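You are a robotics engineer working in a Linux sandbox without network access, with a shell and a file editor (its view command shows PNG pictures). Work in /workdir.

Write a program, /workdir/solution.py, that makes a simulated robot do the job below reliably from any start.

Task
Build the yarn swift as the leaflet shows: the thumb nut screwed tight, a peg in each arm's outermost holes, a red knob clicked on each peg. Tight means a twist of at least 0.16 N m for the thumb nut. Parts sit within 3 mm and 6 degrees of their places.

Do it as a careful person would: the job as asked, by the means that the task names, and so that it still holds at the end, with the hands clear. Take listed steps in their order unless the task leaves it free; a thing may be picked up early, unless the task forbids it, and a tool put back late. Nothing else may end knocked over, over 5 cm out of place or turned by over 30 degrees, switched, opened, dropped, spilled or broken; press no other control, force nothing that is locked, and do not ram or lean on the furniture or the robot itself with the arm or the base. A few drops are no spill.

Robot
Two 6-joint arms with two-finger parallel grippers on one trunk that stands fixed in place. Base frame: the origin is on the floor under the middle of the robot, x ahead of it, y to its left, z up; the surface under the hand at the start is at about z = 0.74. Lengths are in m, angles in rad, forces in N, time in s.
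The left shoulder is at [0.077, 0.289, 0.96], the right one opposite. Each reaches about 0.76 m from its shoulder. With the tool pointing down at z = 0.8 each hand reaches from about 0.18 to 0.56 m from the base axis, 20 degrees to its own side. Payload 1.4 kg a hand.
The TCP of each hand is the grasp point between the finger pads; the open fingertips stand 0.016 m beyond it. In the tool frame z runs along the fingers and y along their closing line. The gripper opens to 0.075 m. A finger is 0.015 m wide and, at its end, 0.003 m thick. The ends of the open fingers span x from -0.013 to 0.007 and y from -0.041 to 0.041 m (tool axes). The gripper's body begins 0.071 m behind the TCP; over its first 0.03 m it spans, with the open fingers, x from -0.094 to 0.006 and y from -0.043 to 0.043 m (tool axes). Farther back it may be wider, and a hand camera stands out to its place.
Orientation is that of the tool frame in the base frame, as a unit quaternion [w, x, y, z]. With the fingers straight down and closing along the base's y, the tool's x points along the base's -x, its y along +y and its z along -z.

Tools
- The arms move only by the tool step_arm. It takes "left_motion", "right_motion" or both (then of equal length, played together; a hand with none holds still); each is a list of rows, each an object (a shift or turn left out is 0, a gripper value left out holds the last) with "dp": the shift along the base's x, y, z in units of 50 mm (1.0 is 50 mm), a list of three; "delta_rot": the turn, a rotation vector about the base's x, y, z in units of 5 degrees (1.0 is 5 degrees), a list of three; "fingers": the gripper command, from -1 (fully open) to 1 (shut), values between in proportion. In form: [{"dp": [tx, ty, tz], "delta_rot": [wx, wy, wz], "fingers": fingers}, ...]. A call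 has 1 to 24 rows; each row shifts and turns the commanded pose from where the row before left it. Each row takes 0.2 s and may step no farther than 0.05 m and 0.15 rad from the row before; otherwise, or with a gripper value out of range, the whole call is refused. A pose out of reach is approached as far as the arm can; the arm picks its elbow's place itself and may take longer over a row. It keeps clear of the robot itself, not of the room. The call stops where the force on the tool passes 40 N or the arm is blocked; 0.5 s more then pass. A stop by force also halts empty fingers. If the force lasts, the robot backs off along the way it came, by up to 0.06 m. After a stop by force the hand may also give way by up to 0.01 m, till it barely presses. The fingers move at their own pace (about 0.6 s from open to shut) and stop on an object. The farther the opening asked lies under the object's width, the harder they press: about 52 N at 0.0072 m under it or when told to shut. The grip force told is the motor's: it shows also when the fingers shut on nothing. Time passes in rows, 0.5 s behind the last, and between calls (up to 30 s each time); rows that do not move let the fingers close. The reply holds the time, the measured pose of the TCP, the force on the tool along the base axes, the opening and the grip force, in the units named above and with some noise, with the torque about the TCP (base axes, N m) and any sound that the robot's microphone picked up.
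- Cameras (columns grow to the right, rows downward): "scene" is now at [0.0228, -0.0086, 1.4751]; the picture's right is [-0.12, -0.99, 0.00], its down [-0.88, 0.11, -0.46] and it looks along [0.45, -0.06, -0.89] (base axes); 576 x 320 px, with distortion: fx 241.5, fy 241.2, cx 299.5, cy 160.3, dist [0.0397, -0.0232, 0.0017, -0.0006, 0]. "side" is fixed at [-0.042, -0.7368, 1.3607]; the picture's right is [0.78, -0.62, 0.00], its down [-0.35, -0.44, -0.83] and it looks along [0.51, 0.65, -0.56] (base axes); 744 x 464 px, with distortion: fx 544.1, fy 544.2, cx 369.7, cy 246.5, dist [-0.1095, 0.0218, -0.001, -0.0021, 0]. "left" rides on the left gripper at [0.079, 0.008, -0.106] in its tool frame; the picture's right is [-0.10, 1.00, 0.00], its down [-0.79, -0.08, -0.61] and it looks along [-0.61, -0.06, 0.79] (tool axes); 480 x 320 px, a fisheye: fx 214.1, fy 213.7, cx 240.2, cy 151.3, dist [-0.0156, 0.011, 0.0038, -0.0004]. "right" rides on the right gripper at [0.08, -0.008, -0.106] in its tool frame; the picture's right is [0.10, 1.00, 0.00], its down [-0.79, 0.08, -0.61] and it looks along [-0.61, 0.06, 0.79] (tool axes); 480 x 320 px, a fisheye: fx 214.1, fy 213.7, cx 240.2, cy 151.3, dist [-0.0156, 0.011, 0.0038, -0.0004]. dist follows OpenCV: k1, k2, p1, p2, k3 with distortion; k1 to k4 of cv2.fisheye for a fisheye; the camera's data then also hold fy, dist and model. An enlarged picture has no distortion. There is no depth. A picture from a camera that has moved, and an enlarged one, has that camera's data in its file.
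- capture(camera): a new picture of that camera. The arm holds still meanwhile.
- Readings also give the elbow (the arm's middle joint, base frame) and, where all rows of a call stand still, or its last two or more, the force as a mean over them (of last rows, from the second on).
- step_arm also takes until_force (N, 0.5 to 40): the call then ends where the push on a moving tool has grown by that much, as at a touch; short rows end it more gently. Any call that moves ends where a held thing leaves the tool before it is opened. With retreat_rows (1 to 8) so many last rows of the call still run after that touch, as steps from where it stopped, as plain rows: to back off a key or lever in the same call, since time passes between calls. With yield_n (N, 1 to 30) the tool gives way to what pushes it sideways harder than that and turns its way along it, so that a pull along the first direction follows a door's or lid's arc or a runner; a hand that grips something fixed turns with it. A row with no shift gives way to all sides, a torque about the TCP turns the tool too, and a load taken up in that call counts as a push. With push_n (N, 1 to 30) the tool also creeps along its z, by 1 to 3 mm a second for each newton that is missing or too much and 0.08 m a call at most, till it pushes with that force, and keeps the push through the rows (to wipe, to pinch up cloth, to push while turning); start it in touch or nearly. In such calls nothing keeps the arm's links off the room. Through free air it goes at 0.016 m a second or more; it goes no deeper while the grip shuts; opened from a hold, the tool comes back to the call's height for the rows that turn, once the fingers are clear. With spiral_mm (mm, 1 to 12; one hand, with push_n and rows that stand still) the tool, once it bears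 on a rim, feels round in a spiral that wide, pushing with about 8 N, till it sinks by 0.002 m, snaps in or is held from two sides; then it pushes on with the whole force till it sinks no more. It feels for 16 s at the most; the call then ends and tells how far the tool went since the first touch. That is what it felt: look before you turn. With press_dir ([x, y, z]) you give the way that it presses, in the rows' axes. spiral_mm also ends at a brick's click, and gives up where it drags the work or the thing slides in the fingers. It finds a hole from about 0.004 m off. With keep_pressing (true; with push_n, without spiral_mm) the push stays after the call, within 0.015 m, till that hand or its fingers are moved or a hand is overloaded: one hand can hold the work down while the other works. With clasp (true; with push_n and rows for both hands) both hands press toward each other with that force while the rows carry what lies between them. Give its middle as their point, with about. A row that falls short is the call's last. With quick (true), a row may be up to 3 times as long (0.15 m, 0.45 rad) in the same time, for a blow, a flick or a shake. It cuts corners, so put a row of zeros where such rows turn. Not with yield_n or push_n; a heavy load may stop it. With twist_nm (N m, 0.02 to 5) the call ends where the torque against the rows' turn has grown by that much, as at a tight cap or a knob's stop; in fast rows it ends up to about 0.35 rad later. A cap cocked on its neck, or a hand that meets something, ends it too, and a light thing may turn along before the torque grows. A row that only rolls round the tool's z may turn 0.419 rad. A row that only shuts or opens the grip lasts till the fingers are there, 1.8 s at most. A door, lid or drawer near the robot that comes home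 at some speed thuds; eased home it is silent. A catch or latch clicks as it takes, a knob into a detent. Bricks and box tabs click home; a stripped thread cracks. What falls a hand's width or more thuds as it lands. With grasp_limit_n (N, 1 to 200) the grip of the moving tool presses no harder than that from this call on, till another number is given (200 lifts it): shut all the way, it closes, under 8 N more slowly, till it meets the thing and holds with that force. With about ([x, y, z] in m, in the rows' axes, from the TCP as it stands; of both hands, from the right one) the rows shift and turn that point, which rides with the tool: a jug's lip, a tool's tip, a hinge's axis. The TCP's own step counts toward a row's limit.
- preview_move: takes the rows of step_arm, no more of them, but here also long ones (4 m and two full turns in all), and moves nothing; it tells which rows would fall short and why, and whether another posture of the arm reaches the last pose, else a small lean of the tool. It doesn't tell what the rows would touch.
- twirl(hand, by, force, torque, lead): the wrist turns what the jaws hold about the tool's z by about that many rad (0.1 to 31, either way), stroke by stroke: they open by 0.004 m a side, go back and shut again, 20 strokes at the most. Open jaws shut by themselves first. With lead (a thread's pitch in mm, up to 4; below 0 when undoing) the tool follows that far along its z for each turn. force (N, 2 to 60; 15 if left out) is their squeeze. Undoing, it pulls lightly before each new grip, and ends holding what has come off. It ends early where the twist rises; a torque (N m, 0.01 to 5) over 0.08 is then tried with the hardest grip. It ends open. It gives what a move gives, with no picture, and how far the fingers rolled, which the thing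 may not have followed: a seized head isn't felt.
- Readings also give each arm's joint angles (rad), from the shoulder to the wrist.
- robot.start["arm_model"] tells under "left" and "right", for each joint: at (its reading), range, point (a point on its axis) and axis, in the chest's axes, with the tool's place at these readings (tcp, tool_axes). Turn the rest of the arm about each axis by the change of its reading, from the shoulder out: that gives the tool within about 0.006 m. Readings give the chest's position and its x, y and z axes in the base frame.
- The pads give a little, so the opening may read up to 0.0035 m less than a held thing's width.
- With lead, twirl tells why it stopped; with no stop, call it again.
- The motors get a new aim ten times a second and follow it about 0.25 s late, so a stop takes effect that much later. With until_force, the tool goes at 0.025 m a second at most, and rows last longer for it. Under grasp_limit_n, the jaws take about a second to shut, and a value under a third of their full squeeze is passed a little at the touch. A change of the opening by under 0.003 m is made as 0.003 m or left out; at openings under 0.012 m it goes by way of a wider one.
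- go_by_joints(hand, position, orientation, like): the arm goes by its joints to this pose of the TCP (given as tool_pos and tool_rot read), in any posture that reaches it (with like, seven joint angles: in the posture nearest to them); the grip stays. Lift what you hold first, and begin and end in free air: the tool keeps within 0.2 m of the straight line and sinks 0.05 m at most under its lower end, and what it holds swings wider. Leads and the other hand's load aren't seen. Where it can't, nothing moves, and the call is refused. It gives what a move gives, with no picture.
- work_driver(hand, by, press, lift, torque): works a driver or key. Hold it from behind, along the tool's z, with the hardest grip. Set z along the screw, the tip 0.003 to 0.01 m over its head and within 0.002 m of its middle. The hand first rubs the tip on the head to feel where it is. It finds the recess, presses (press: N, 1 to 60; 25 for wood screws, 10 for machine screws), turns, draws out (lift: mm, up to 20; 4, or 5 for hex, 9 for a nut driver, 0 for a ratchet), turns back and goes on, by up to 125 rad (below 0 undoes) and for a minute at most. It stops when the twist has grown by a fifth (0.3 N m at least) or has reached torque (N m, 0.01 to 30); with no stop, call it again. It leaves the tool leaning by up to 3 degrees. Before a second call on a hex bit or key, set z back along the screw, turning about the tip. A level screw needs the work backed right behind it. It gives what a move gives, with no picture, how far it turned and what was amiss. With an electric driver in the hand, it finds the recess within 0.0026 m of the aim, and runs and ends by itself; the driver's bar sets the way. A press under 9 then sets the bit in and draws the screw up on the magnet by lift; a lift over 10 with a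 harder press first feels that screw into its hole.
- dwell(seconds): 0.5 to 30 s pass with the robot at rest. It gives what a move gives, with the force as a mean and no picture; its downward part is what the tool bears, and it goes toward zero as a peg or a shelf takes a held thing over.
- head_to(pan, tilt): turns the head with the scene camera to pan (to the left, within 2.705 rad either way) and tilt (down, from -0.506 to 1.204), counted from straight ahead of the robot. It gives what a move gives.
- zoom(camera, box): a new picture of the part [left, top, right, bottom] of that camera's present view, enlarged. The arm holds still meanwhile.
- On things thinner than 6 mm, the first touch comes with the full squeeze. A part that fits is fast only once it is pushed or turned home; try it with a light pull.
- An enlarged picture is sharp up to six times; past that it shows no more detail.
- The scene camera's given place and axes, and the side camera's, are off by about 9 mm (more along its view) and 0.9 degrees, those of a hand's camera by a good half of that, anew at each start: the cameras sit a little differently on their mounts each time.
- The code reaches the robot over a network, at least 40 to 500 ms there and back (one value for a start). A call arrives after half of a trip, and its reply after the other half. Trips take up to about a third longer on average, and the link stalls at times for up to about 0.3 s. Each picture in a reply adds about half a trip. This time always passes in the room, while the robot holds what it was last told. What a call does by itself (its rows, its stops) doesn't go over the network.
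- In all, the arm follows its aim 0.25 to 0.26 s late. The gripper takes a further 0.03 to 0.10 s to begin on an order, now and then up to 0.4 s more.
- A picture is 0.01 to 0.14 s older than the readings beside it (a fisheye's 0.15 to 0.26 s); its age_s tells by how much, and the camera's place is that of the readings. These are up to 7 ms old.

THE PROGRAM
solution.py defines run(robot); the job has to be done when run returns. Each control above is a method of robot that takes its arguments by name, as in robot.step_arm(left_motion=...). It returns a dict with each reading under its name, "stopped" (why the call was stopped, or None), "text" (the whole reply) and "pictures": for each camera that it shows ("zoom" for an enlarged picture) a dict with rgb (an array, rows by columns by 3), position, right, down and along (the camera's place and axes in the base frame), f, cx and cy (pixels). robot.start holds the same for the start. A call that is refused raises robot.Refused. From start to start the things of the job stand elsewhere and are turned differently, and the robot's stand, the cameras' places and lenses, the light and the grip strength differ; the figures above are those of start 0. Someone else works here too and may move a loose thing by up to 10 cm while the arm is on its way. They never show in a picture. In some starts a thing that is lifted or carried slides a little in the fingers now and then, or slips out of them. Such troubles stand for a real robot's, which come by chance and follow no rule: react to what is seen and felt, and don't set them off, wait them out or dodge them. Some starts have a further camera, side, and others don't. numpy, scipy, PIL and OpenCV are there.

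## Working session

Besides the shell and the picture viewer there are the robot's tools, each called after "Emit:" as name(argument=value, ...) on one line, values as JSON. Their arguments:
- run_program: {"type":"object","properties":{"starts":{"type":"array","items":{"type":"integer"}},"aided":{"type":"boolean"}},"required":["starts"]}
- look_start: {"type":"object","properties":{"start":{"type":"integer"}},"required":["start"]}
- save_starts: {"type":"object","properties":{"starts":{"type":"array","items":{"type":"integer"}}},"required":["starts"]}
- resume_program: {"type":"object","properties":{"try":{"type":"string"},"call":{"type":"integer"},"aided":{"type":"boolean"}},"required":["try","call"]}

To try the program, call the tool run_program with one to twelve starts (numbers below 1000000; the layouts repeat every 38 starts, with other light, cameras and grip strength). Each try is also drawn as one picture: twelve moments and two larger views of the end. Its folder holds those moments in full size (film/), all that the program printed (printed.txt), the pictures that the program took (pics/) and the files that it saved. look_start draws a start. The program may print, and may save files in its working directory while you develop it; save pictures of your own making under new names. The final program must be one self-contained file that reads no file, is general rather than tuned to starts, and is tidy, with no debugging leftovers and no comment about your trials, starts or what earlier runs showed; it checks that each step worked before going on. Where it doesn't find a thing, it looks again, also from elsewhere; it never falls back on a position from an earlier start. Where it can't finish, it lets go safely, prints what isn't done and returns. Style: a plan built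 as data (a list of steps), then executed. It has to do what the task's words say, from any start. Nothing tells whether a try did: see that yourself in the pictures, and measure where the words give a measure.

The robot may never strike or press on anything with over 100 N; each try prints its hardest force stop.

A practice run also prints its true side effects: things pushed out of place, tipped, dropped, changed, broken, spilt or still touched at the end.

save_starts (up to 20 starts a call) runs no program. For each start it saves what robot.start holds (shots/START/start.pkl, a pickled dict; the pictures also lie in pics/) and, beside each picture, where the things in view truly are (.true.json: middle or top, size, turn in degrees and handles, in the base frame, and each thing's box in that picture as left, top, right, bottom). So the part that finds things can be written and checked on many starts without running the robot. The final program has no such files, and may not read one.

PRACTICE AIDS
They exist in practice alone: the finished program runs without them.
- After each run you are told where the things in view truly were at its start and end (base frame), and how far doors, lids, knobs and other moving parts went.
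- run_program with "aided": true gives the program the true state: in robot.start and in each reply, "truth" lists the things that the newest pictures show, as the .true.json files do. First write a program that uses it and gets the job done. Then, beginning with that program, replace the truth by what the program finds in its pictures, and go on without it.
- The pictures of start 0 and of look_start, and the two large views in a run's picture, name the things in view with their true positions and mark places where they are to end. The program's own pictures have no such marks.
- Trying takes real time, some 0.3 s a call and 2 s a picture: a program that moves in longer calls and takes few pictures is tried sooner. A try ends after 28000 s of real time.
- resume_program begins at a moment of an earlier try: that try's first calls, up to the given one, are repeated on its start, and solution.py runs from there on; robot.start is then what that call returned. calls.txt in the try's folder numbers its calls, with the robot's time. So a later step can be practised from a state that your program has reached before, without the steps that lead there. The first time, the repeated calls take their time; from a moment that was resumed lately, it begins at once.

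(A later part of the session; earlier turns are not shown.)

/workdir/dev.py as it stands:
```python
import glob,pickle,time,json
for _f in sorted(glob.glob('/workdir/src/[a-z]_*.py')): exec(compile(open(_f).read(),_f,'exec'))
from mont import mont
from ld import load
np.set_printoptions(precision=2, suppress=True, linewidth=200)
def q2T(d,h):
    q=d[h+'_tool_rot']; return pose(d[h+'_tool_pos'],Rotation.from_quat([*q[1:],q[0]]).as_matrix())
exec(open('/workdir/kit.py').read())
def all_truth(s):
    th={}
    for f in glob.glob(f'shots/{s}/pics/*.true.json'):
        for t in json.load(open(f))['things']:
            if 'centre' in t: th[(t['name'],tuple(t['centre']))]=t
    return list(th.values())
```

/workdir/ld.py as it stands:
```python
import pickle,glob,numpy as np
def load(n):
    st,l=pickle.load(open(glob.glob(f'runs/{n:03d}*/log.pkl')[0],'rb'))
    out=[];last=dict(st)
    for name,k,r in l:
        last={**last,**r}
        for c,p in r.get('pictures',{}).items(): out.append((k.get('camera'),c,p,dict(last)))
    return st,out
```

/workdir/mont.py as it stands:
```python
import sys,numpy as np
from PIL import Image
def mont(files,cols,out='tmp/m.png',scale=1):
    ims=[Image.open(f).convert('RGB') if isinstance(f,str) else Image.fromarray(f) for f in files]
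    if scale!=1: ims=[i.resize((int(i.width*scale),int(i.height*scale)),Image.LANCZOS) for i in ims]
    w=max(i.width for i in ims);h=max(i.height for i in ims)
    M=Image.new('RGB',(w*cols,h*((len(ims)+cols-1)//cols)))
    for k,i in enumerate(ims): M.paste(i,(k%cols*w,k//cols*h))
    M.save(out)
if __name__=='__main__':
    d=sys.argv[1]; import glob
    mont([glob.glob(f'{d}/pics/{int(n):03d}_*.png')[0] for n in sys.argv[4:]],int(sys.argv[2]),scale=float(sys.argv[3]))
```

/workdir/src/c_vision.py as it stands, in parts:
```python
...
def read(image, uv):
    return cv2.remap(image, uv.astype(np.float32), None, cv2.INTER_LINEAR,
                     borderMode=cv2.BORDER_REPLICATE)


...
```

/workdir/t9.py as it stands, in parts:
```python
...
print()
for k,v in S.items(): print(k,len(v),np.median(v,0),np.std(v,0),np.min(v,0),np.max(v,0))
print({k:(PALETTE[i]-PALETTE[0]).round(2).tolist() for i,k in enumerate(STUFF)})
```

View /workdir/tmp/m.png

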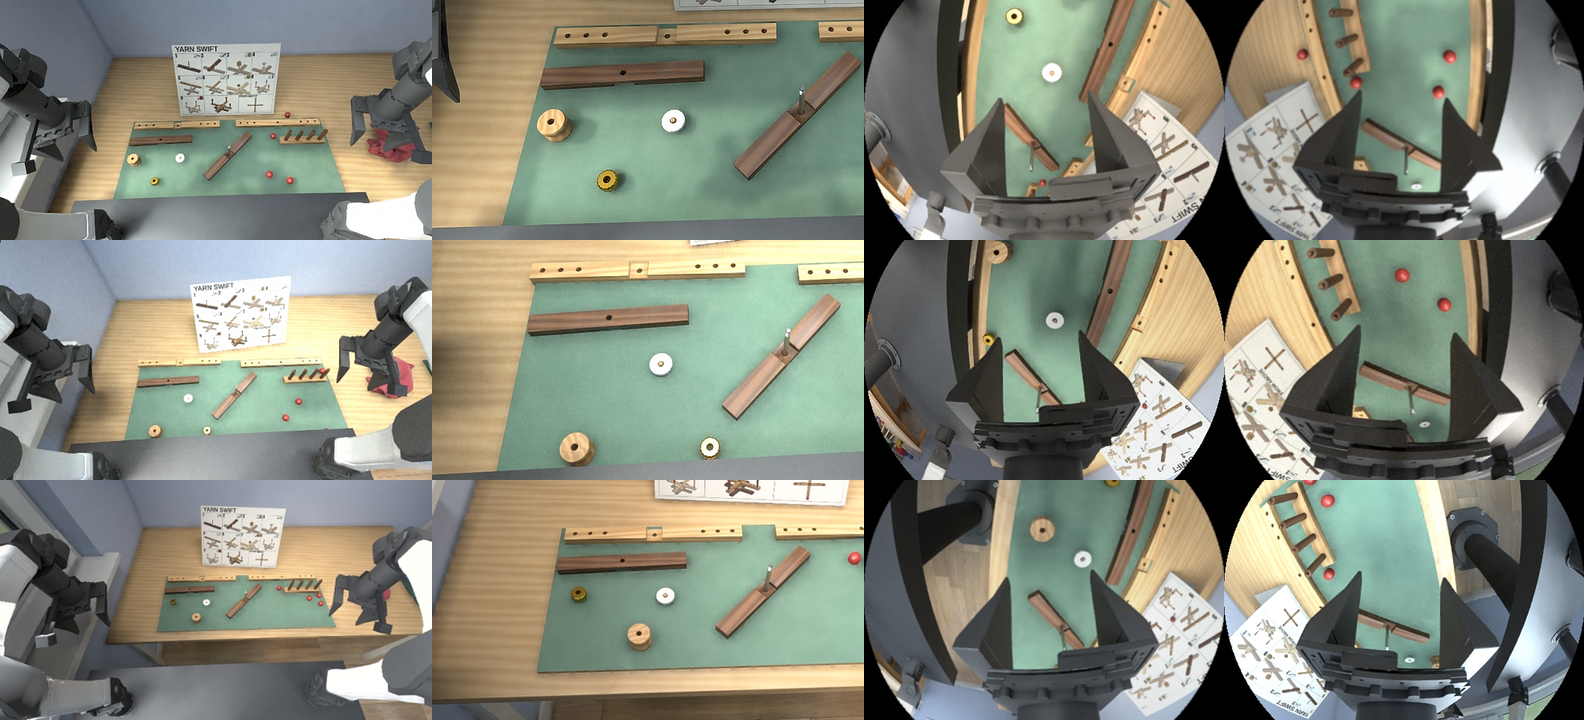

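View /workdir/tmp/m2.png

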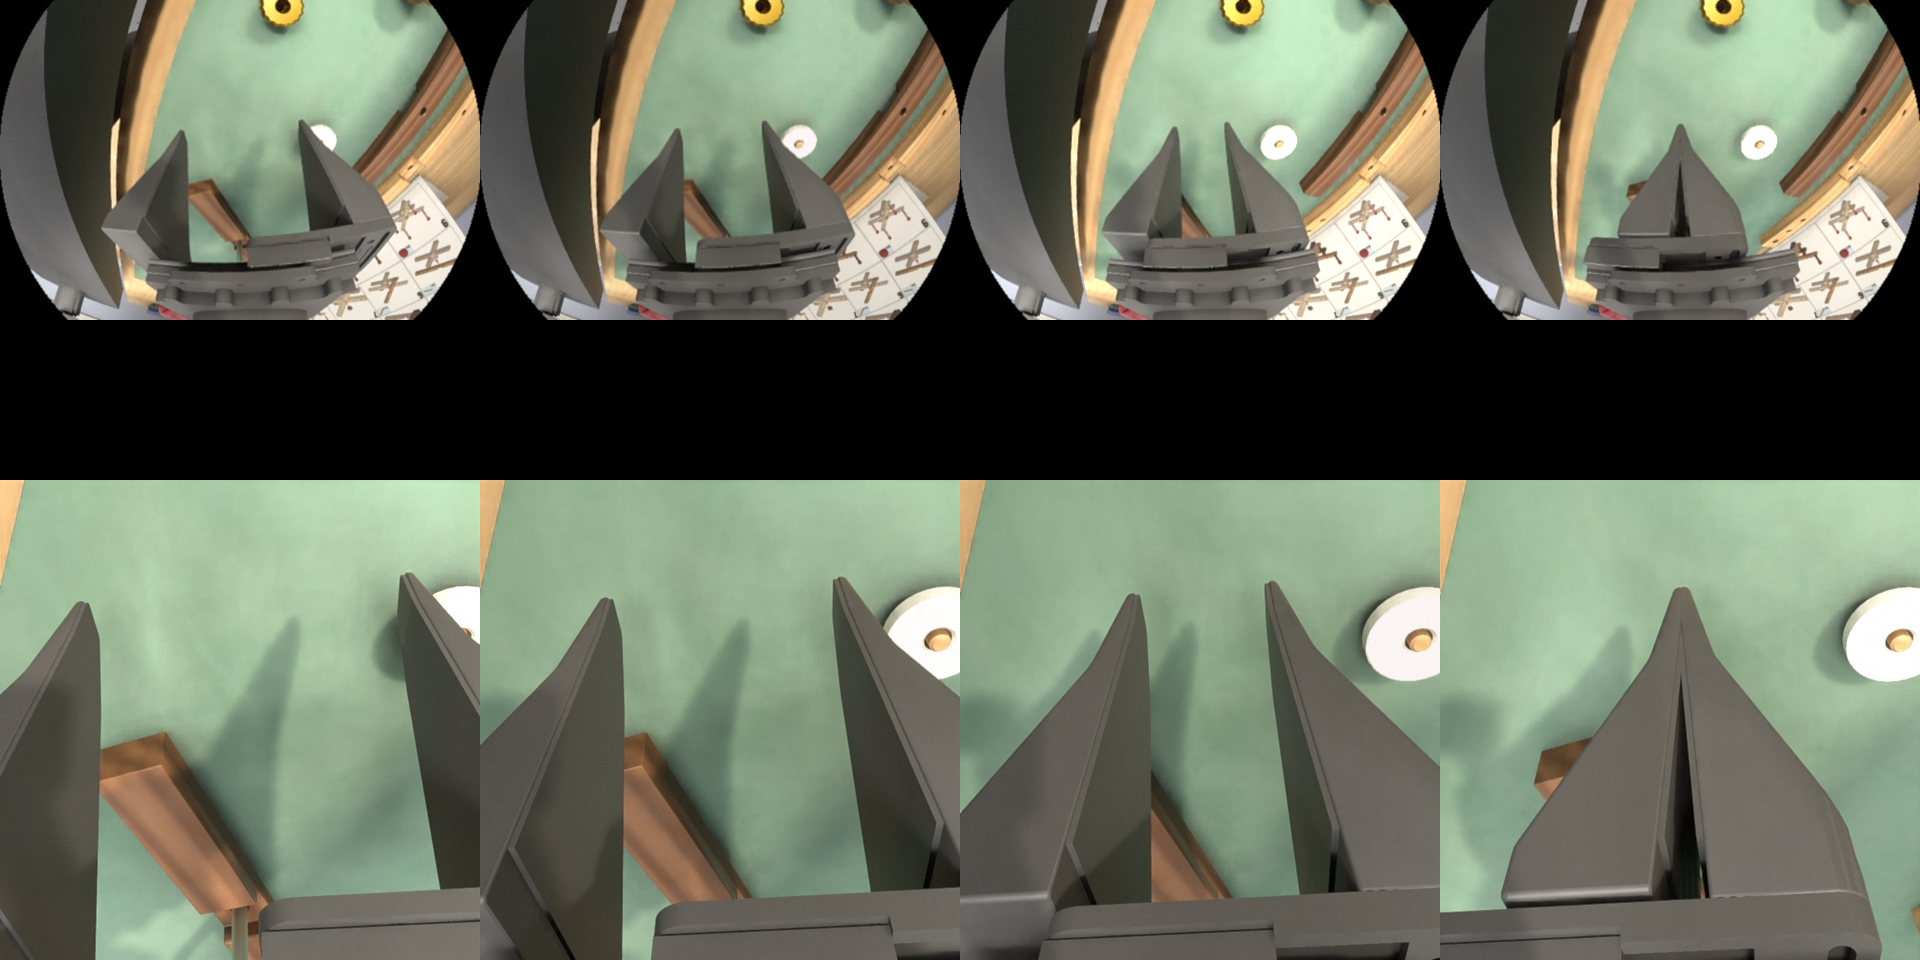

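```bash
cd /workdir; python3 - <<'E'
from mont import mont
import pickle
fs=[]
for s in (0,3,6,7,8,19):
    st,l=pickle.load(open(f'runs/026_start{s}/log.pkl','rb'))
    ps=[list(r['pictures'].values())[0]['rgb'] for n,k,r in l if n in('capture','zoom')]
    fs+=ps[:3]
mont(fs,3,'tmp/m.png')
E
python3 - <<'E'
exec(open('/workdir/dev.py').read())
for s in range(20):
    t=all_truth(s); w=[x for x in t if x['name']=='thrust washer'][0]['centre']; o=np.array([w[0]+.01,w[1]-.19,.749])
    print(s,(o[:2]*1000).round(),[(x['name'].split()[-1][:2],*((np.array(x['centre'])-o)*1000).round().astype(int).tolist(),int(x['tilt'])) for x in t if x['name'] in('swift spacer','thumb nut','peg knob')])
print(set(x['name'] for s in range(20) for x in all_truth(s)))
for s in range(20):
    t=all_truth(s); w=[x for x in t if x['name']=='thrust washer'][0]['centre']; o=np.array([w[0]+.01,w[1]-.19,.749])
    print(s,[(x['name'],*((np.array(x['centre'])-o)*1000).round().astype(int).tolist(),x.get('size')) for x in t if x['name'] not in('swift spacer','thumb nut','peg knob','swift peg','thrust washer','swift foot','cross foot','swift arm','swift project board')])
E
```

```text
0 [485. -80.] [('sp', -168, 120, 13, 15), ('nu', -80, 167, 9, 0), ('kn', 31, -421, 5, 28), ('kn', -18, -146, 10, 0), ('kn', -141, -353, 10, 0), ('kn', -168, -135, 1, 0)]
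1 [435. -80.] [('sp', -169, 260, 13, 15), ('nu', -131, 192, 9, 0), ('kn', -160, -260, 6, 30), ('kn', 17, -330, 10, 0), ('kn', -83, -223, 10, 0), ('kn', 20, -129, 10, 0)]
2 [435.  20.] [('sp', -65, 140, 17, 0), ('nu', -144, 207, 9, 0), ('kn', -129, -59, 10, 0), ('kn', 82, -144, 10, 0), ('kn', -128, -345, 10, 0), ('kn', -42, -424, 1, 0)]
3 [ 485. -130.] [('sp', -98, 233, 17, 0), ('nu', -2, 352, 9, 0), ('kn', 71, -188, 10, 0), ('kn', -29, -375, 10, 0), ('kn', 19, -383, 10, 0), ('kn', 3, -327, 10, 0)]
4 [ 385. -130.] [('sp', -140, 267, 17, 0), ('nu', -72, 270, 9, 0), ('kn', -129, -78, 10, 0), ('kn', -4, -231, 10, 0), ('kn', -147, -363, 10, 0), ('kn', -42, -337, 10, 0)]
5 [ 435. -130.] [('sp', -97, 244, 17, 0), ('nu', -105, 147, 9, 0), ('kn', -17, -360, 10, 0), ('kn', -117, -403, 10, 0), ('kn', -121, -211, 10, 0), ('kn', -163, -340, 1, 0)]
6 [435.  20.] [('sp', -162, 129, 14, 21), ('nu', -172, 288, 5, 90), ('kn', -147, -390, 10, 0), ('kn', -7, -223, 10, 0), ('kn', -77, -365, 10, 0), ('kn', -139, -51, 10, 0)]
7 [335. -30.] [('sp', -15, 361, 17, 0), ('nu', -96, 272, 9, 0), ('kn', 190, -273, 1, 0), ('kn', 78, -188, 10, 0), ('kn', -106, -218, 10, 0), ('kn', -82, -147, 10, 0)]
8 [385.  70.] [('sp', -159, 276, 15, 24), ('nu', 7, 368, 9, 0), ('kn', -141, -306, 10, 0), ('kn', -145, -24, 10, 0), ('kn', 95, -130, 10, 0), ('kn', 94, -285, 10, 0)]
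9 [385. -30.] [('sp', 1, 309, 17, 0), ('nu', -66, 350, 9, 0), ('kn', -42, -430, 1, 0), ('kn', -38, -153, 10, 0), ('kn', -142, 6, 10, 0), ('kn', -103, -234, 10, 0)]
10 [485. -30.] [('sp', 4, 339, 17, 0), ('nu', -168, -28, 0, 0), ('kn', -103, -220, 10, 0), ('kn', -141, -336, 10, 0), ('kn', -139, -398, 10, 0), ('kn', -55, -365, 10, 0)]
11 [385. -80.] [('sp', -159, 130, 15, 24), ('nu', -145, 288, 9, 0), ('kn', 44, -145, 10, 0), ('kn', 98, -269, 10, 0), ('kn', -160, -42, 6, 31), ('kn', 2, -197, 10, 0)]
12 [435.  70.] [('sp', -130, 300, 17, 0), ('nu', -137, 174, 9, 0), ('kn', -137, -36, 10, 0), ('kn', -91, -226, 10, 0), ('kn', 30, -141, 10, 0), ('kn', -48, -275, 10, 0)]
13 [485.  70.] [('sp', -110, 295, 17, 0), ('nu', -19, 264, 9, 0), ('kn', -162, -80, 5, 27), ('kn', 76, -125, 10, 0), ('kn', -85, -390, 10, 0), ('kn', -147, -123, 10, 0)]
14 [435. -80.] [('sp', -163, 242, 13, 19), ('nu', -27, 297, 9, 0), ('kn', 11, -268, 10, 0), ('kn', -122, -273, 10, 0), ('kn', -105, -149, 10, 0), ('kn', -159, -327, 6, 34)]
15 [385.  20.] [('sp', -149, 181, 17, 0), ('nu', -131, 246, 9, 0), ('kn', 94, -328, 10, 0), ('kn', 57, -171, 10, 0), ('kn', -142, 41, 10, 0), ('kn', -58, -153, 10, 0)]
16 [485. -80.] [('sp', -125, 174, 17, 0), ('nu', -134, 101, 9, 0), ('kn', -133, 6, 10, 0), ('kn', 10, -299, 10, 0), ('kn', -120, -390, 10, 0), ('kn', 60, -420, 6, 31)]
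17 [485.  20.] [('sp', -163, 87, 14, 19), ('nu', -123, 271, 9, 0), ('kn', -74, -249, 10, 0), ('kn', -142, -370, 10, 0), ('kn', -160, -266, 6, 29), ('kn', 59, -130, 10, 0)]
18 [385. -30.] [('sp', -17, 343, 17, 0), ('nu', -71, 269, 9, 0), ('kn', 60, -127, 10, 0), ('kn', -42, -262, 10, 0), ('kn', -78, -138, 10, 0), ('kn', -18, -165, 10, 0)]
19 [335. -80.] [('sp', -131, 297, 17, 0), ('nu', -137, 116, 9, 0), ('kn', 92, -388, 10, 0), ('kn', -103, -182, 10, 0), ('kn', -42, -249, 10, 0), ('kn', -161, -324, 5, 28)]
{'thrust washer', 'cross foot', 'peg knob', 'swift spacer', 'swift project board', 'thumb nut', 'swift foot', 'red jumper', 'swift arm', 'swift peg'}
0 []
1 []
2 []
3 []
4 []
5 [('red jumper', 48, -669, 18, None)]
6 []
7 []
8 [('red jumper', 48, -669, 18, None)]
9 []
10 []
11 []
12 []
13 []
14 [('red jumper', 48, -669, 18, None)]
15 []
16 [('red jumper', 48, -669, 18, None)]
17 []
18 []
19 []
```

View /workdir/tmp/m.png

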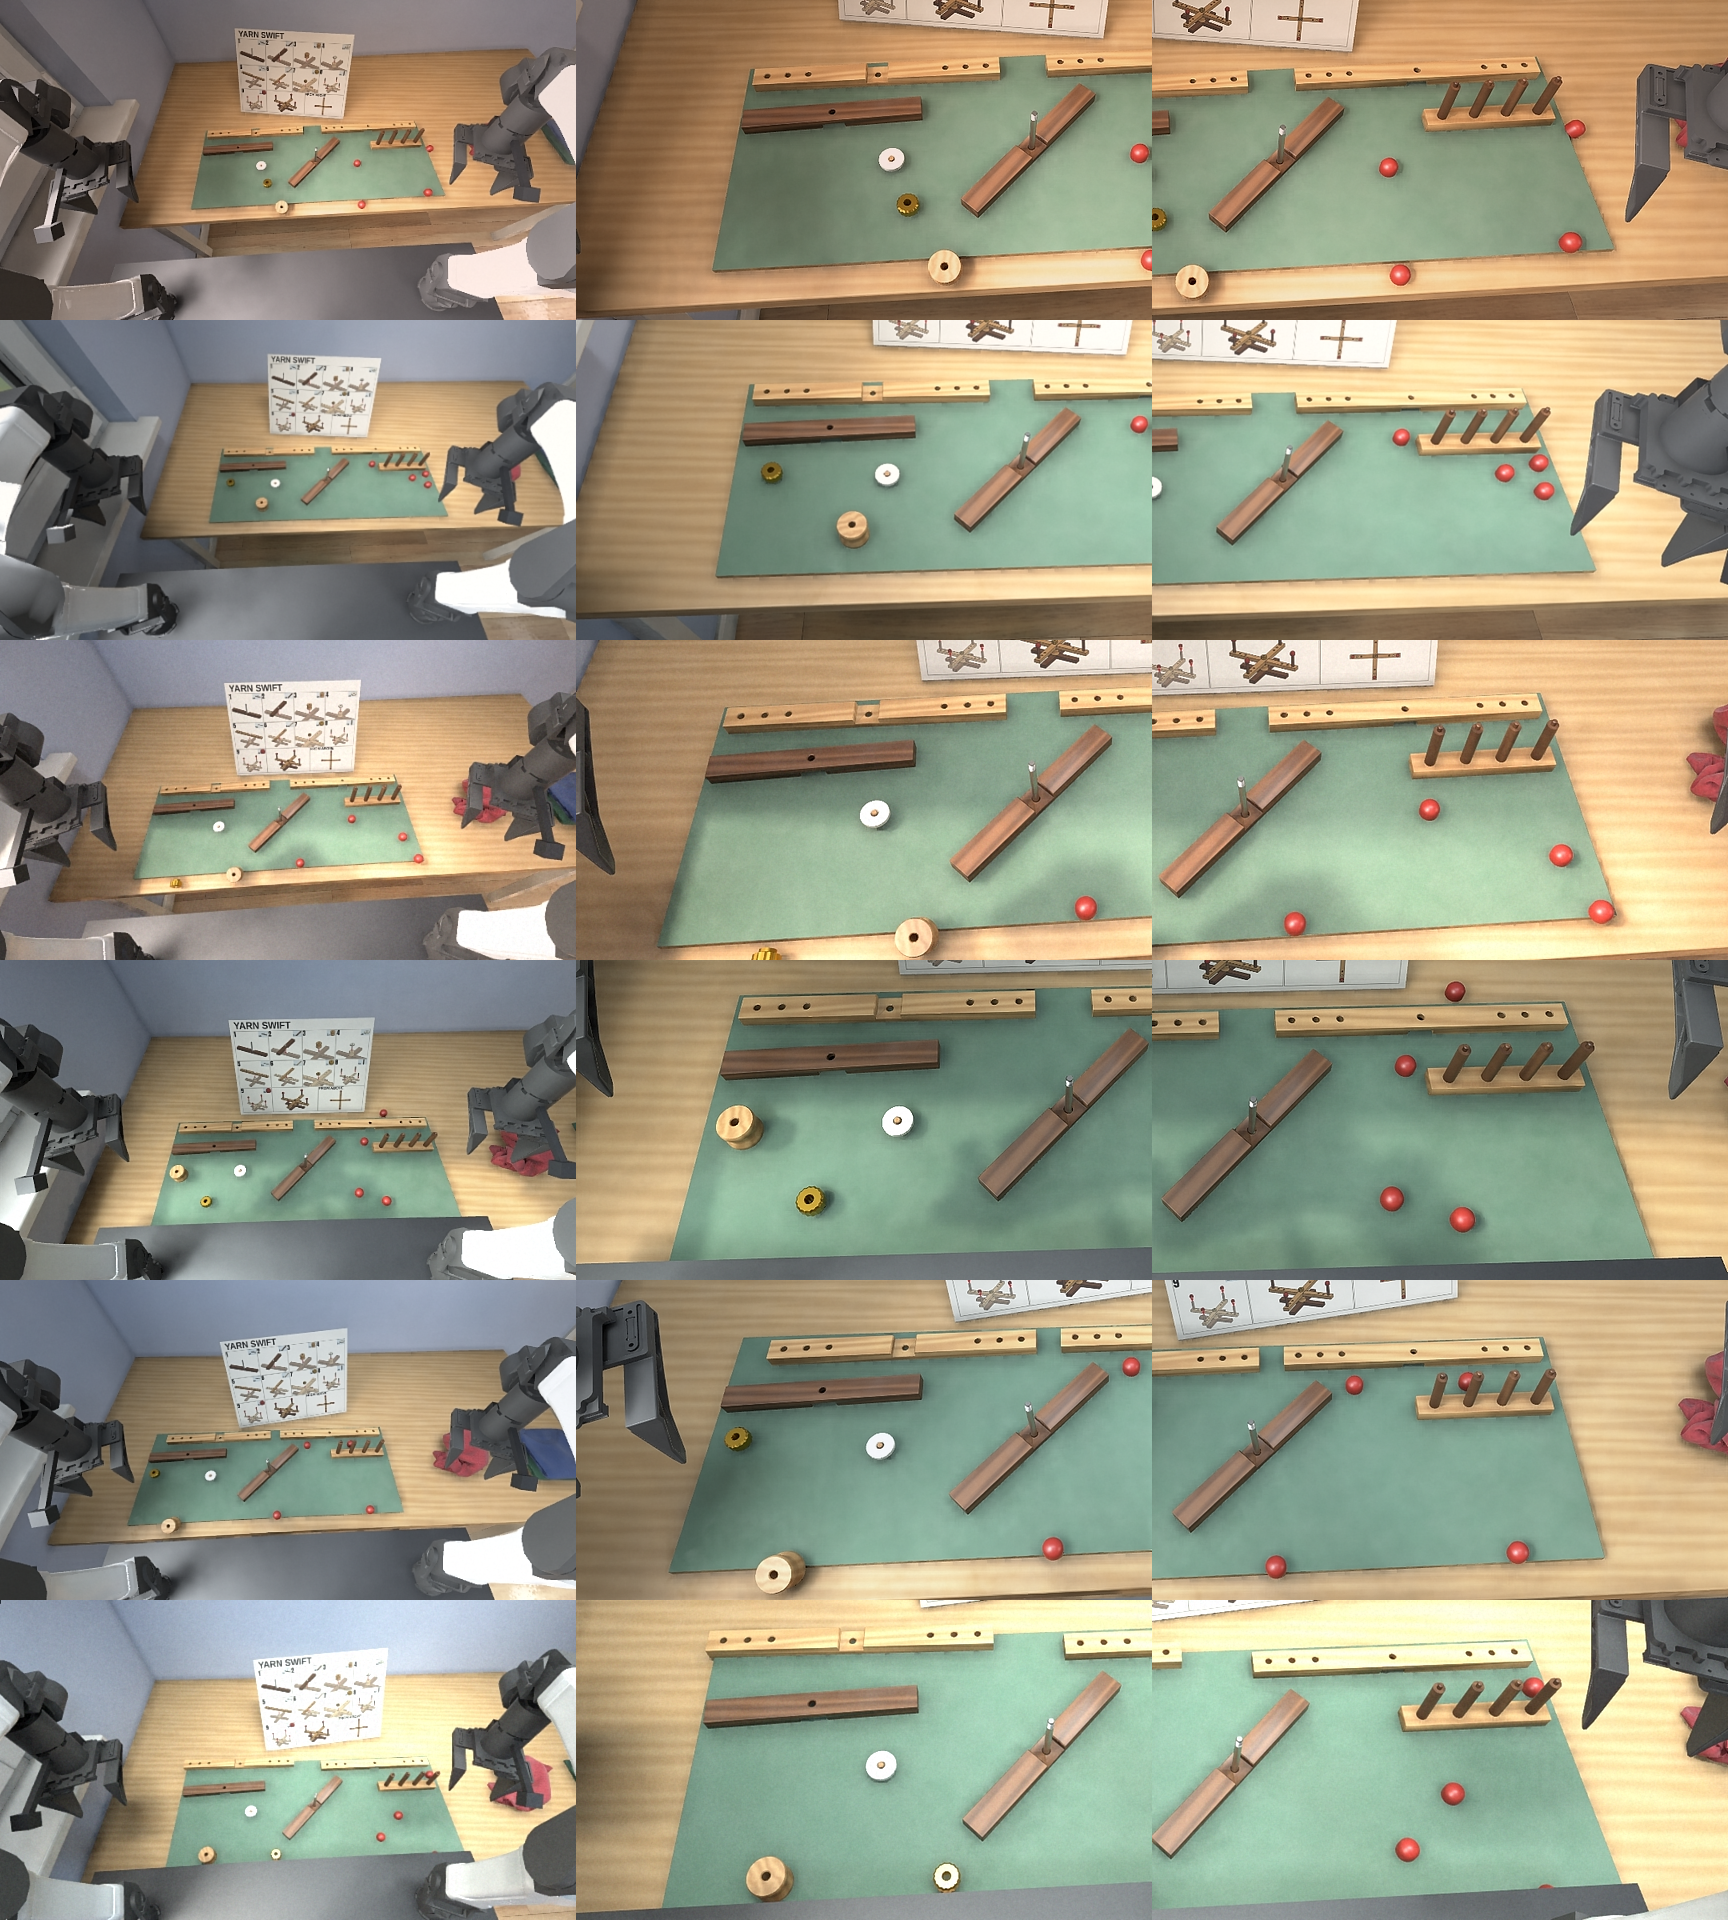

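```bash
cd /workdir; sed -i 's/np.median(v,0),np.std(v,0),np.min(v,0),np.max(v,0)/np.nanmedian(v,0),np.nanstd(v,0),np.nanmin(v,0),np.nanmax(v,0)/' t9.py; time python3 t9.py 2>&1 | grep -v Warn | cut -c1-400
```

```text
  return _methods._mean(a, axis=axis, dtype=dtype,
  ret = um.true_divide(
  ret = _var(a, axis=axis, dtype=dtype, out=out, ddof=ddof,
  arrmean = um.true_divide(arrmean, div, out=arrmean,
  ret = um.true_divide(
6 nut 0.33; 19 nut 0.12; 19 knob 0.15; 
1 washer 0.22; 2 foot 0.06; 2 upper arm 0.32; 2 nut 0.18; 2 knob 0.0; 3 upper arm 0.31; 3 peg 0.33; 4 cross foot 0.35; 7 foot 0.37; 7 peg 0.25; 8 cross foot 0.32; 10 upper arm 0.35; 10 nut 0.25; 12 peg 0.4; 12 peg 0.33; 14 lower arm 0.16; 14 upper arm 0.38; 
MAT 32 [-0.18 -0.1   2.3 ] [0.04 0.02 0.06] [-0.23 -0.16  2.12] [-0.11 -0.07  2.41]
matsd 32 [0.02 0.01 0.06] [0.   0.   0.02] [0.01 0.   0.03] [0.02 0.02 0.1 ]
foot 30 [ 0.39 -0.01 -0.03] [0.06 0.04 0.06] [ 0.28 -0.07 -0.17] [0.47 0.07 0.07]
cross foot 26 [ 0.42 -0.04 -0.14] [0.06 0.04 0.08] [ 0.18 -0.09 -0.38] [0.47 0.1  0.04]
hole cross foot 6 [ 0.49 -0.06 -0.74] [0.09 0.03 0.06] [ 0.32 -0.13 -0.77] [ 0.57 -0.03 -0.6 ]
spacer 27 [ 0.38 -0.13 -0.16] [0.04 0.03 0.16] [ 0.25 -0.16 -0.33] [ 0.42 -0.05  0.17]
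hole spacer 8 [ 0.59 -0.23 -0.5 ] [0.09 0.04 0.06] [ 0.48 -0.27 -0.6 ] [ 0.77 -0.15 -0.42]
washer 26 [0.18 0.09 0.19] [0.03 0.01 0.05] [0.13 0.06 0.07] [0.22 0.11 0.3 ]
lower arm 31 [ 0.35 -0.12  0.06] [0.06 0.04 0.07] [ 0.16 -0.14 -0.26] [0.4  0.05 0.14]
hole lower arm 14 [ 0.47 -0.23 -0.37] [0.03 0.03 0.06] [ 0.43 -0.32 -0.45] [ 0.52 -0.18 -0.29]
upper arm 28 [ 0.29 -0.1   0.13] [0.07 0.05 0.03] [ 0.14 -0.15  0.03] [0.39 0.07 0.17]
hole upper arm 30 [ 0.48 -0.24 -0.36] [0.06 0.05 0.09] [ 0.36 -0.39 -0.55] [ 0.67 -0.18 -0.23]
nut 22 [ 0.29 -0.46 -0.3 ] [0.06 0.08 0.12] [ 0.21 -0.52 -0.49] [ 0.39 -0.2  -0.  ]
hole nut 7 [ 0.52 -0.49 -0.67] [0.11 0.18 0.17] [ 0.24 -0.69 -0.74] [ 0.59 -0.13 -0.22]
knob 107 [ 0.95  0.02 -0.17] [0.06 0.01 0.07] [ 0.81 -0.01 -0.32] [ 1.1   0.04 -0.03]
table 32 [ 0.33 -0.07  0.08] [0.05 0.02 0.04] [ 0.16 -0.11 -0.03] [ 0.36 -0.04  0.12]
peg 100 [ 0.47 -0.12 -0.35] [0.03 0.02 0.07] [ 0.38 -0.19 -0.48] [ 0.56 -0.07 -0.14]
{'mat': [0.0, 0.0, 0.0], 'wood': [0.49000000953674316, -0.11999999731779099, 0.03999999910593033], 'dark': [0.6200000047683716, -0.03999999910593033, -0.1599999964237213], 'rim': [0.5400000214576721, -0.07999999821186066, -0.1599999964237213], 'steel': [0.23000000417232513, 0.12999999523162842, 0.03999999910593033], 'white': [0.2800000011920929, 0.15000000596046448, 0.2199999988079071], 'brass': [
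real	0m13.250s
user	0m21.514s
sys	0m0.950s
```

```bash
cd /workdir; cat t7.py; python3 - <<'E'
exec(open('/workdir/dev.py').read())
for s in (0,6,8,19):
    print(s,[(x['name'],x['centre'],x['yaw'],x['tilt'],x['size']) for x in all_truth(s) if x['name'] in('swift arm','cross foot','thumb nut')])
E
```

```text
from dev import *
import sys
class Fake:
    def __init__(s,S): s.start=pickle.load(open(f'shots/{S}/start.pkl','rb'))
def desc(arm,G,at,put):
    z=G[:3,2]; return '%s pitch %d along %d J6 %d/%d q3 %.2f/%.2f roll %d'%(arm.hand[0],round(np.degrees(np.arctan2(z[0],-z[2]))),apply(G,PADS)[0]*1000,*[np.degrees(arm.solve(T)[0][0][5]) for T in(at,put@G)],*[arm.solve(T)[0][0][2] for T in(at,put@G)],np.degrees(np.arcsin(at[2,1])))
if __name__=='__main__':
  for S in map(int,sys.argv[1:]):
    b=Hands(Fake(S)); b.bodies=truth_bodies(all_truth(S)); foot=b.one('foot'); print(S,foot.p); arms=list(b.arms.values())
    for kind,z,yaw,entry in (('cross foot',0,90,.081),('spacer',.018,0,.072),('washer',.052,0,.038),('lower arm',.058,0,.032),('upper arm',.058,90,.023),('nut',.076,0,.014)):
        if not b.all(kind): continue
        p=b.one(kind); t=time.time(); seat=flat(0,0,z,yaw*DEG)
        try: print('  ',kind,desc(*b.choose(arms,p,[(0,foot.T@seat)],entry)),'%.1fs'%(time.time()-t))
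        except Setback as e: print('  ',e)
        b.bodies.remove(p); foot.join(p,seat)
0 [('cross foot', [0.555, 0.195, 0.758], -88.0, 180, [0.25, 0.03, 0.018]), ('swift arm', [0.625, 0.135, 0.758], -90.0, 0, [0.36, 0.03, 0.018]), ('swift arm', [0.625, -0.295, 0.758], -90.0, 180, [0.36, 0.03, 0.018]), ('thumb nut', [0.405, 0.087, 0.758], 165.0, 0, [0.028, 0.028, 0.019])]
6 [('cross foot', [0.505, 0.295, 0.758], -88.0, 180, [0.25, 0.03, 0.018]), ('swift arm', [0.575, 0.235, 0.758], -90.0, 0, [0.36, 0.03, 0.018]), ('swift arm', [0.575, -0.195, 0.758], -90.0, 180, [0.36, 0.03, 0.018]), ('thumb nut', [0.263, 0.308, 0.754], 91.0, 90, [0.028, 0.028, 0.019])]
8 [('cross foot', [0.455, 0.345, 0.758], -88.0, 180, [0.25, 0.03, 0.018]), ('swift arm', [0.523, 0.249, 0.758], 91.0, 0, [0.36, 0.03, 0.018]), ('swift arm', [0.525, -0.145, 0.758], -90.0, 180, [0.36, 0.03, 0.018]), ('thumb nut', [0.392, 0.438, 0.758], 156.0, 0, [0.028, 0.028, 0.019])]
19 [('cross foot', [0.405, 0.195, 0.758], -88.0, 180, [0.25, 0.03, 0.018]), ('swift arm', [0.497, 0.155, 0.758], -91.0, 0, [0.36, 0.03, 0.018]), ('swift arm', [0.475, -0.295, 0.758], -90.0, 180, [0.36, 0.03, 0.018]), ('thumb nut', [0.198, 0.036, 0.758], -103.0, 0, [0.028, 0.028, 0.019])]
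```

```bash
cd /workdir; for r in 020 022 023; do echo "=== $r"; sed -n '/^def tru(/,$p' runs/${r}_start15/solution.py | tail -n +3; cut -c1-220 runs/${r}_start15/printed.txt | head -42; done
```

```text
=== 020

def run(robot):
    r=Rec(robot); b=restore(r,19,195); L,R=b.arms['left'],b.arms['right']; foot=b.one('foot'); arm=L; arms=b.one('lower arm')
    GRIPS['nut']=(.027,.007); G=grasp('nut',0,0); VERBOSE[0]=0
    try:
        nut=arm.load; arm.load=None; nut.carried=False; h=.0845; nut.T=foot.T@flat(0,0,h); b.bodies.append(nut)
        for k in range(7):
            ys=np.arange(-180,180,5)*DEG
            P=lambda y,dz=0: flat(*foot.p[:2],foot.p[2]+h+dz,y)@G
            q,m=arm.solve([P(y) for y in ys]); ok=m>.15; y0=ys[ok][q[ok,5].argmax()]; y1=ys[ok][q[ok,5].argmin()]
            span=(y0-y1)%(2*np.pi)
            if span<2.5: y0,y1=y1,y0; span=(y0-y1)%(2*np.pi)
            if k==0: print(y0/DEG,y1/DEG,span/DEG)
            arm.grip(.05); yn=yaw_of(arm.T@inv(G)); yn=y0-(y0-yn)%(2*np.pi)
            if yn<y0-span-1: yn+=2*np.pi
            arm.follow(arm.solve([P(y,.003) for y in np.linspace(yn,y0,int(abs(y0-yn)/.13)+2)])[0])
            nut.cov=spread([3,3,2],.1); arms.cov=spread([3,3,.3],[.2,.2,5])
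            b.look(arm,nut.p,[foot,nut,arms]); h=nut.p[2]-foot.p[2]; e=err(P(y0),arm.T)
            arm.trim(P(y0),PADS,np.diag([1.5*MM]*3+[1.5*DEG]*2+[5*DEG]),3); x=arm.grip(0)
            print(k,'h %.1f'%(h*1000),'%.2f %.2f %.2f'%(foot.support,nut.support,arms.support),np.round(e,1),arm.opening,tru(b,x))
            for a,c in((0,.5),(.5,1)):
                x=arm.follow(arm.solve([P(y0-span*t,-.001*t) for t in np.linspace(a,c,int(span/2/.13)+2)[1:]])[0],free=False)
                print('   ',np.round(err(P(y0-span*c),arm.T),1),x['left_force'],x['left_torque'],round(arm.aim[5]-arm.q[5],3),tru(b,x),sounds(x))
            checkpoint(b,'stroke')
    finally: r.save()
65.0 -160.0 225.0
0 h 84.0 0.98 0.47 0.85 [-0.7 -0.9 -6.   0.8  0.   0. ] 0.0268 [(386,23,843,-30,0)][(386,23,794,-45,0)][(386,23,816,-135,0),(386,23,816,-45,180)]
    [-2.5  5.9 -2.1  1.4  0.7 -0.2] [7.8, -6.8, 0.9] [0.15, 0.17, 0.08] -0.016 [(388,22,843,-142,0)][(388,22,794,-46,0)][(388,21,816,-135,0),(388,21,816,-46,180)] []
    [ 2.7  0.4 -1.3  0.8 -0.5 -0.5] [3.6, -3.7, 1.1] [-0.24, -0.06, 0.07] -0.019 [(387,24,843,105,1)][(387,24,794,-45,1)][(387,24,816,-134,0),(387,24,816,-45,180)] []
== checkpoint stroke call 205
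1 h 83.1 0.98 0.50 0.82 [ 5.5  2.6 -2.6 -0.1 -0.   0.2] 0.0268 [(387,25,843,105,0)][(387,25,794,-45,0)][(386,25,816,-134,0),(386,25,816,-45,180)]
    [-3.4 -0.4  1.2  0.5  0.1 -0.5] [4.8, -3.1, -0.2] [-0.02, -0.09, 0.05] -0.012 [(394,26,842,-7,0)][(394,26,794,-49,0)][(393,26,816,-138,0),(393,26,816,-48,180)] []
    [-3.4 -1.   2.   0.5 -0.2 -1.1] [4.1, -4.6, 0.7] [-0.2, -0.11, 0.1] -0.021 [(392,26,842,-119,0)][(392,26,794,-49,0)][(391,26,816,-138,0),(391,26,816,-49,180)] []
== checkpoint stroke call 216
2 h 82.8 0.95 0.49 0.88 [ 3.5  1.4 -5.5 -0.   0.1  0. ] 0.0268 [(392,27,842,-120,0)][(392,27,794,-49,0)][(392,27,816,-138,0),(392,27,816,-49,180)]
    [-1.7  1.  -1.1  0.5  0.1 -0.4] [2.5, -2.1, 4.3] [0.06, 0.07, 0.05] -0.015 [(397,26,841,131,0)][(397,26,794,-51,0)][(397,26,816,-140,0),(397,26,816,-51,180)] []
    [-2.3  0.7 -2.   0.8  0.2 -1.1] [3.2, -3.7, 1.0] [-0.26, -0.12, 0.08] -0.025 [(394,25,841,21,1)][(395,26,794,-52,1)][(394,26,816,-141,0),(394,26,816,-51,180)] []
== checkpoint stroke call 225
3 h 82.0 0.79 0.50 0.79 [ 3.  -1.4 -4.3 -0.2 -0.3  0. ] 0.0268 [(396,26,841,20,0)][(396,26,794,-52,0)][(396,25,816,-141,0),(396,25,816,-51,180)]
    [-3.8 -0.3  0.9  0.5  0.3 -0.5] [-5.5, 6.2, -0.7] [-0.01, -0.01, 0.09] -0.012 [(402,26,841,-92,0)][(403,26,794,-56,0)][(403,26,816,-145,0),(403,26,816,-55,180)] []
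    [-1.9 -0.8  0.5  0.6  0.1 -0.8] [3.5, -3.7, 0.0] [-0.22, -0.09, 0.07] -0.018 [(396,25,841,156,1)][(397,26,794,-57,1)][(397,25,816,-146,0),(397,25,816,-57,180)] []
== checkpoint stroke call 234
4 h 81.3 0.74 0.51 0.70 [ 2.2  0.7 -3.5  0.  -0.1  0.1] 0.0268 [(399,26,840,156,0)][(398,26,794,-57,0)][(399,26,816,-146,0),(399,26,816,-57,180)]
    [-2.  -0.5  0.2  0.4  0.2 -0.4] [-5.9, 5.1, 0.2] [-0.01, -0.04, 0.09] -0.011 [(404,26,840,44,0)][(404,27,794,-60,0)][(404,27,816,-149,0),(404,26,816,-59,180)] []
    [-0.9 -0.4 -0.4  0.6  0.3 -0.7] [3.5, -4.7, 0.0] [-0.03, 0.01, 0.06] -0.017 [(398,25,840,-69,1)][(398,26,794,-62,1)][(398,25,816,-151,0),(398,25,816,-61,180)] []
== checkpoint stroke call 243
5 h 79.9 0.63 0.49 0.65 [ 3.  -0.3 -2.6 -0.2 -0.1  0.1] 0.0268 [(399,26,840,-69,0)][(399,26,794,-62,0)][(399,25,816,-151,0),(399,25,816,-60,180)]
    [-1.4 -1.4 -0.2  0.1 -0.1 -0.4] [-8.0, 7.1, -0.3] [-0.12, -0.2, 0.07] -0.01 [(404,27,839,179,0)][(404,27,794,-64,0)][(404,27,816,-153,0),(404,27,816,-63,180)] []
    [-2.1 -1.7 -0.7  0.5  0.2 -1.1] [3.8, -2.7, 0.6] [-0.26, -0.13, 0.09] -0.021 [(401,27,839,67,0)][(401,27,794,-66,0)][(401,27,816,-154,0),(401,27,816,-64,180)] []
== checkpoint stroke call 252
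6 h 79.5 0.66 0.49 0.72 [ 2.9  3.2 -2.6 -0.2 -0.4  0.3] 0.0268 [(400,27,839,67,0)][(401,27,794,-66,0)][(400,27,816,-154,0),(400,27,816,-64,180)]
    [ 0.2  3.1  0.9  0.7 -0.4 -0.5] [-4.1, 1.7, -0.4] [0.11, -0.05, 0.1] -0.017 [(401,28,839,-45,1)][(401,28,794,-66,1)][(400,28,816,-154,0),(401,28,816,-64,180)] []
    [ 2.   0.5  0.6  0.5 -0.5 -0.6] [3.5, -4.5, 0.1] [-0.37, -0.12, 0.06] -0.018 [(400,29,838,-158,0)][(400,29,794,-66,0)][(399,29,816,-155,0),(399,29,816,-65,180)] []
== checkpoint stroke call 261
=== 022

def run(robot):
    r=Rec(robot); b=restore(r,21,298); L,R=b.arms['left'],b.arms['right']; foot=b.one('foot'); arm=L; arms=b.one('lower arm'); nut=b.one('nut')
    GRIPS['nut']=(.027,.007); G=grasp('nut',0,0); VERBOSE[0]=0; h=.076
    try:
        P=lambda y,dz=0,w=0: flat(*foot.p[:2],foot.p[2]+h+dz,y)@G
        y0=65*DEG
        for a,dz in zip(np.arange(0,226,10)*DEG,[.03]*8+[.05]*8+[.07]*10):
            x=arm.follow(arm.solve([P(y0-a+t*DEG*(a>0),-dz) for t in (5,0)])[0],free=False)
            print('  ',round(a/DEG),dz,np.round(err(P(y0-a),arm.T)[[0,1,2,5]],1),x['left_force'],x['left_torque'][2],round(arm.aim[5]-arm.q[5],3),tru(b,x,('thumb nut','swift foot')),sounds(x))
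            if x['stopped']: break
    finally: r.save()
   0 0.03 [ 3.4 -0.5  2.7  0.3] [0.5, 2.1, 15.5] 0.08 0.002 [(395,29,836,-110,0)][(395,29,794,-143,0)] []
   10 0.03 [ 2.2 -0.4  2.5 -1. ] [-7.3, 5.2, 10.6] 0.3 -0.021 [(395,29,836,-119,0)][(395,29,794,-143,0)] []
   20 0.03 [ 2.2  0.4  2.8 -1.8] [-5.1, 4.4, 10.3] 0.31 -0.034 [(395,29,836,-127,0)][(395,29,794,-144,0)] []
   30 0.03 [ 2.4  1.6  2.8 -2. ] [-4.4, 4.0, 10.6] 0.32 -0.036 [(395,29,836,-133,0)][(395,29,794,-148,0)] []
   40 0.03 [ 3.5  3.2  2.6 -2. ] [-5.2, 3.3, 10.7] 0.35 -0.037 [(394,28,836,-142,0)][(394,27,794,-157,0)] []
   50 0.03 [ 4.9  4.   2.6 -1.8] [-4.2, 3.2, 9.6] 0.28 -0.037 [(392,28,836,-151,1)][(392,27,794,-165,1)] []
   60 0.03 [ 6.3  4.4  2.5 -2. ] [-7.2, 2.7, 9.5] 0.33 -0.042 [(390,28,836,-160,1)][(390,27,794,-175,1)] []
   70 0.03 [ 7.9  4.5  2.3 -2. ] [-7.1, 3.6, 9.6] 0.29 -0.044 [(389,28,836,-170,1)][(389,27,794,175,1)] []
   80 0.05 [ 9.3  4.3  4.  -2.5] [-7.2, 3.3, 17.9] 0.41 -0.051 [(387,29,836,-179,1)][(387,28,794,166,1)] []
   90 0.05 [10.8  3.7  3.4 -2.6] [-5.5, 2.8, 15.7] 0.41 -0.053 [(386,30,836,171,1)][(385,29,794,156,1)] []
   100 0.05 [12.2  2.9  3.4 -2.6] [-7.7, 4.2, 18.0] 0.38 -0.053 [(385,32,836,162,2)][(384,31,795,147,2)] []
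   110 0.05 [13.4  2.   3.7 -3. ] [0.1, -2.5, 22.5] 0.46 -0.066 [(383,33,836,152,1)][(383,32,794,137,1)] []
   120 0.05 [14.6  0.6  2.2 -2.6] [-0.1, -3.3, 16.4] 0.37 -0.06 [(382,35,836,142,1)][(381,34,794,127,1)] []
   130 0.05 [14.8 -1.3  2.3 -2.6] [-0.1, -3.5, 16.8] 0.35 -0.06 [(382,37,836,132,1)][(382,37,794,117,1)] []
   140 0.05 [13.4 -3.9  2.  -2.7] [-0.9, -2.7, 17.6] 0.37 -0.057 [(384,40,836,122,1)][(384,40,794,107,1)] []
   150 0.05 [13.3 -5.8  2.2 -2.6] [-0.4, -2.3, 16.8] 0.34 -0.057 [(385,43,836,112,1)][(385,43,794,97,1)] []
   160 0.07 [13.4 -6.8  4.1 -4. ] [-2.8, -0.4, 24.2] 0.48 -0.083 [(387,45,836,103,0)][(387,45,794,89,0)] []
   170 0.07 [11.6 -8.   4.2 -4. ] [-3.5, -0.1, 23.6] 0.48 -0.081 [(390,47,836,94,0)][(390,47,794,79,0)] []
   180 0.07 [ 9.3 -9.   4.2 -3.7] [-1.6, -1.3, 23.4] 0.44 -0.076 [(393,48,836,84,0)][(393,48,794,69,0)] []
   190 0.07 [  7.  -10.6   4.4  -4. ] [-4.9, 1.6, 24.9] 0.42 -0.079 [(397,50,836,74,0)][(397,50,794,59,0)] []
   200 0.07 [  2.8 -12.8   4.5  -4.2] [-3.8, 1.2, 24.0] 0.46 -0.077 [(401,50,836,65,0)][(401,50,794,50,0)] []
   210 0.07 [ -0.8 -13.2   4.8  -4.1] [-3.5, 0.9, 24.7] 0.44 -0.077 [(405,50,836,55,1)][(405,50,794,40,1)] []
   220 0.07 [ -4.6 -12.5   4.9  -4.1] [-5.6, 1.6, 24.4] 0.4 -0.082 [(410,49,836,45,1)][(409,49,794,30,1)] []
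=== 023

def run(robot):
    r=Rec(robot); b=restore(r,21,298); L,R=b.arms['left'],b.arms['right']; foot=b.one('foot'); arm=L; arms=b.one('lower arm'); nut=b.one('nut')
    GRIPS['nut']=(.027,.007); G=grasp('nut',0,0); h=.076
    try:
        P=lambda y,dz=0,w=0: flat(*foot.p[:2],foot.p[2]+h+dz,y)@G
        y0=65*DEG
        arm.follow(arm.solve([P(y0,-.05*t) for t in (.3,.6,1)]+[P(y0-a*DEG,-.05) for a in range(0,96,8)]+[P(y0-88*DEG,0)])[0],free=False)
        arm.grip(.045); arm.move(shifted(arm.T,Z*.05)); b.park(arm); x=r.capture(camera='scene'); print(tru(b,x))
        for t in x['truth']:
            k=foot if t['name']=='swift foot' else arms if t['name']=='swift arm' and t['tilt']<90 else None
            if k: k.T=flat(*t['centre'][:2],k.p[2],t['yaw']*DEG)
        b.bodies.remove(nut); foot.join(nut,flat(0,0,.076)); checkpoint(b,'tight')
        peg=b.all('peg')[0]
        seats=[(0,arms.T@flat(*(.16*heading(a*np.pi/2))[:2],.003)) for a in range(4)]
        arm,G,at,put=b.choose([R],peg,seats,.02); print(fmt(G),fmt(put))
        peg.T=at@inv(G); pick(b,arm,peg,G,lift=.035); seat=inv(arms.T)@put
        st,P=mate(b,arm,arms,seat,.019,depth=.003); names=('swift peg','swift foot','swift arm'); print(tru(b,arm.reply,names))
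        checkpoint(b,'peg in')
        for d in (.008,0,-.006,-.012,-.02,-.03):
            arm.move(P(d),free=False,pace=.01); st(d); print('    ',tru(b,arm.reply,names)[-130:])
            if (inv(arms.T@seat)@arm.T@peg.T)[2,3]<-.006: break
    finally: r.save()
[(397,29,836,168,0)][][(397,29,816,70,0),(397,29,816,160,180)]
== checkpoint tight call 303
[-2.8  0.  61.9] mm [  0. 168.   0.] deg [ 342.3 -121.4  809.9] mm [-0. -0. 25.] deg
 o1 hand [-2.4  1.1  2.6 -0.2 -0.3  0. ] | peg [-0.1  0.2 -0.  -0.  -0.  -0. ] 0.98/113
 pick peg [ 0.26  0.19 -5.53  0.18 -0.1  -0.13] -> [ 0.85  0.31  1.41  0.23 -0.57 -0.01] 3
 grip 0.0125 0.0125 54.8 []
 o2 hand [ 1.1 -1.1 -1.5  0.3  0.3  0.2] | peg [-0.1 -0.1 -0.8 -0.  -0.5  0. ] 0.67/98 | lower arm [-0.3 -0.1 -0.  -0.1 -0.  -0. ] 0.55/365
  err [  2.93   1.64 -10.6   -0.34  -0.95  -0.01] -> [ 0.29  0.27  1.85  0.01 -1.58  0.1 ] 1.3 6
 o3 hand [-0.   0.3  0.2 -0.  -0.   0. ] | peg [-0.1  0.  -0.  -0.   0.1  0. ] 0.65/95 | lower arm [ 0.  -0.1 -0.  -0.1 -0.  -0. ] 0.56/343
  err [ 0.4   0.07  1.53  0.12 -1.7   0.06] -> [-0.26  1.44  1.33  0.1  -1.72  0.31] 2.1 6
 o4 hand [-0.4  0.8 -0.1 -0.  -0.   0.2] | peg [ 0.1 -0.  -0.   0.  -0.1  0. ] 0.64/97 | lower arm [ 0.  -0.1 -0.  -0.  -0.   0. ] 0.55/347
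  err [ 0.13  0.65  1.37  0.12 -1.71  0.08] -> [ 0.28  0.15  1.17  0.13 -1.58 -0.28] 1.4 6
entered? part rel seat [ 0.4 -1.  18.9] mm [0.5  1.3  0.03] deg [-2.5, -0.6, 0.3] []
[(343,-122,875,-80,1),(440,-257,796,-90,0),(440,-302,796,-90,0),(440,-347,796,-90,0)][(397,29,794,153,0)][(397,29,816,70,0),(397,29,816,160,180)]
== checkpoint peg in call 338
0.008 part rel seat [-0.3 -1.3 10.2] mm [ 0.09 -0.27 -0.6 ] deg [5.2, 2.2, 0.6] []
     -81,0),(440,-257,796,-90,0),(440,-302,796,-90,0),(440,-347,796,-90,0)][(397,29,794,153,0)][(397,29,816,70,1),(397,29,816,160,179)]
0 part rel seat [-0.9 -0.9  0.7] mm [ 0.12 -0.04 -0.37] deg [-0.9, -0.1, 0.8] []
     -81,0),(440,-257,796,-90,0),(440,-302,796,-90,0),(440,-347,796,-90,0)][(397,29,794,153,0)][(397,28,817,70,5),(397,29,817,160,175)]
-0.006 part rel seat [ 0.8 -0.7 -1.7] mm [ 0.14 -0.41 -0.23] deg [2.0, -0.2, 3.4] []
     -81,1),(440,-257,796,-90,0),(440,-302,796,-90,0),(440,-347,796,-90,0)][(397,29,794,153,0)][(397,28,817,71,5),(397,29,817,160,175)]
-0.012 part rel seat [ 2.6 -0.4 -9.2] mm [ 0.23 -0.54 -0.23] deg [0.6, 0.0, 3.5] []
     -81,1),(440,-257,796,-90,0),(440,-302,796,-90,0),(440,-347,796,-90,0)][(397,29,794,153,0)][(397,29,817,71,3),(397,29,816,161,177)]
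```

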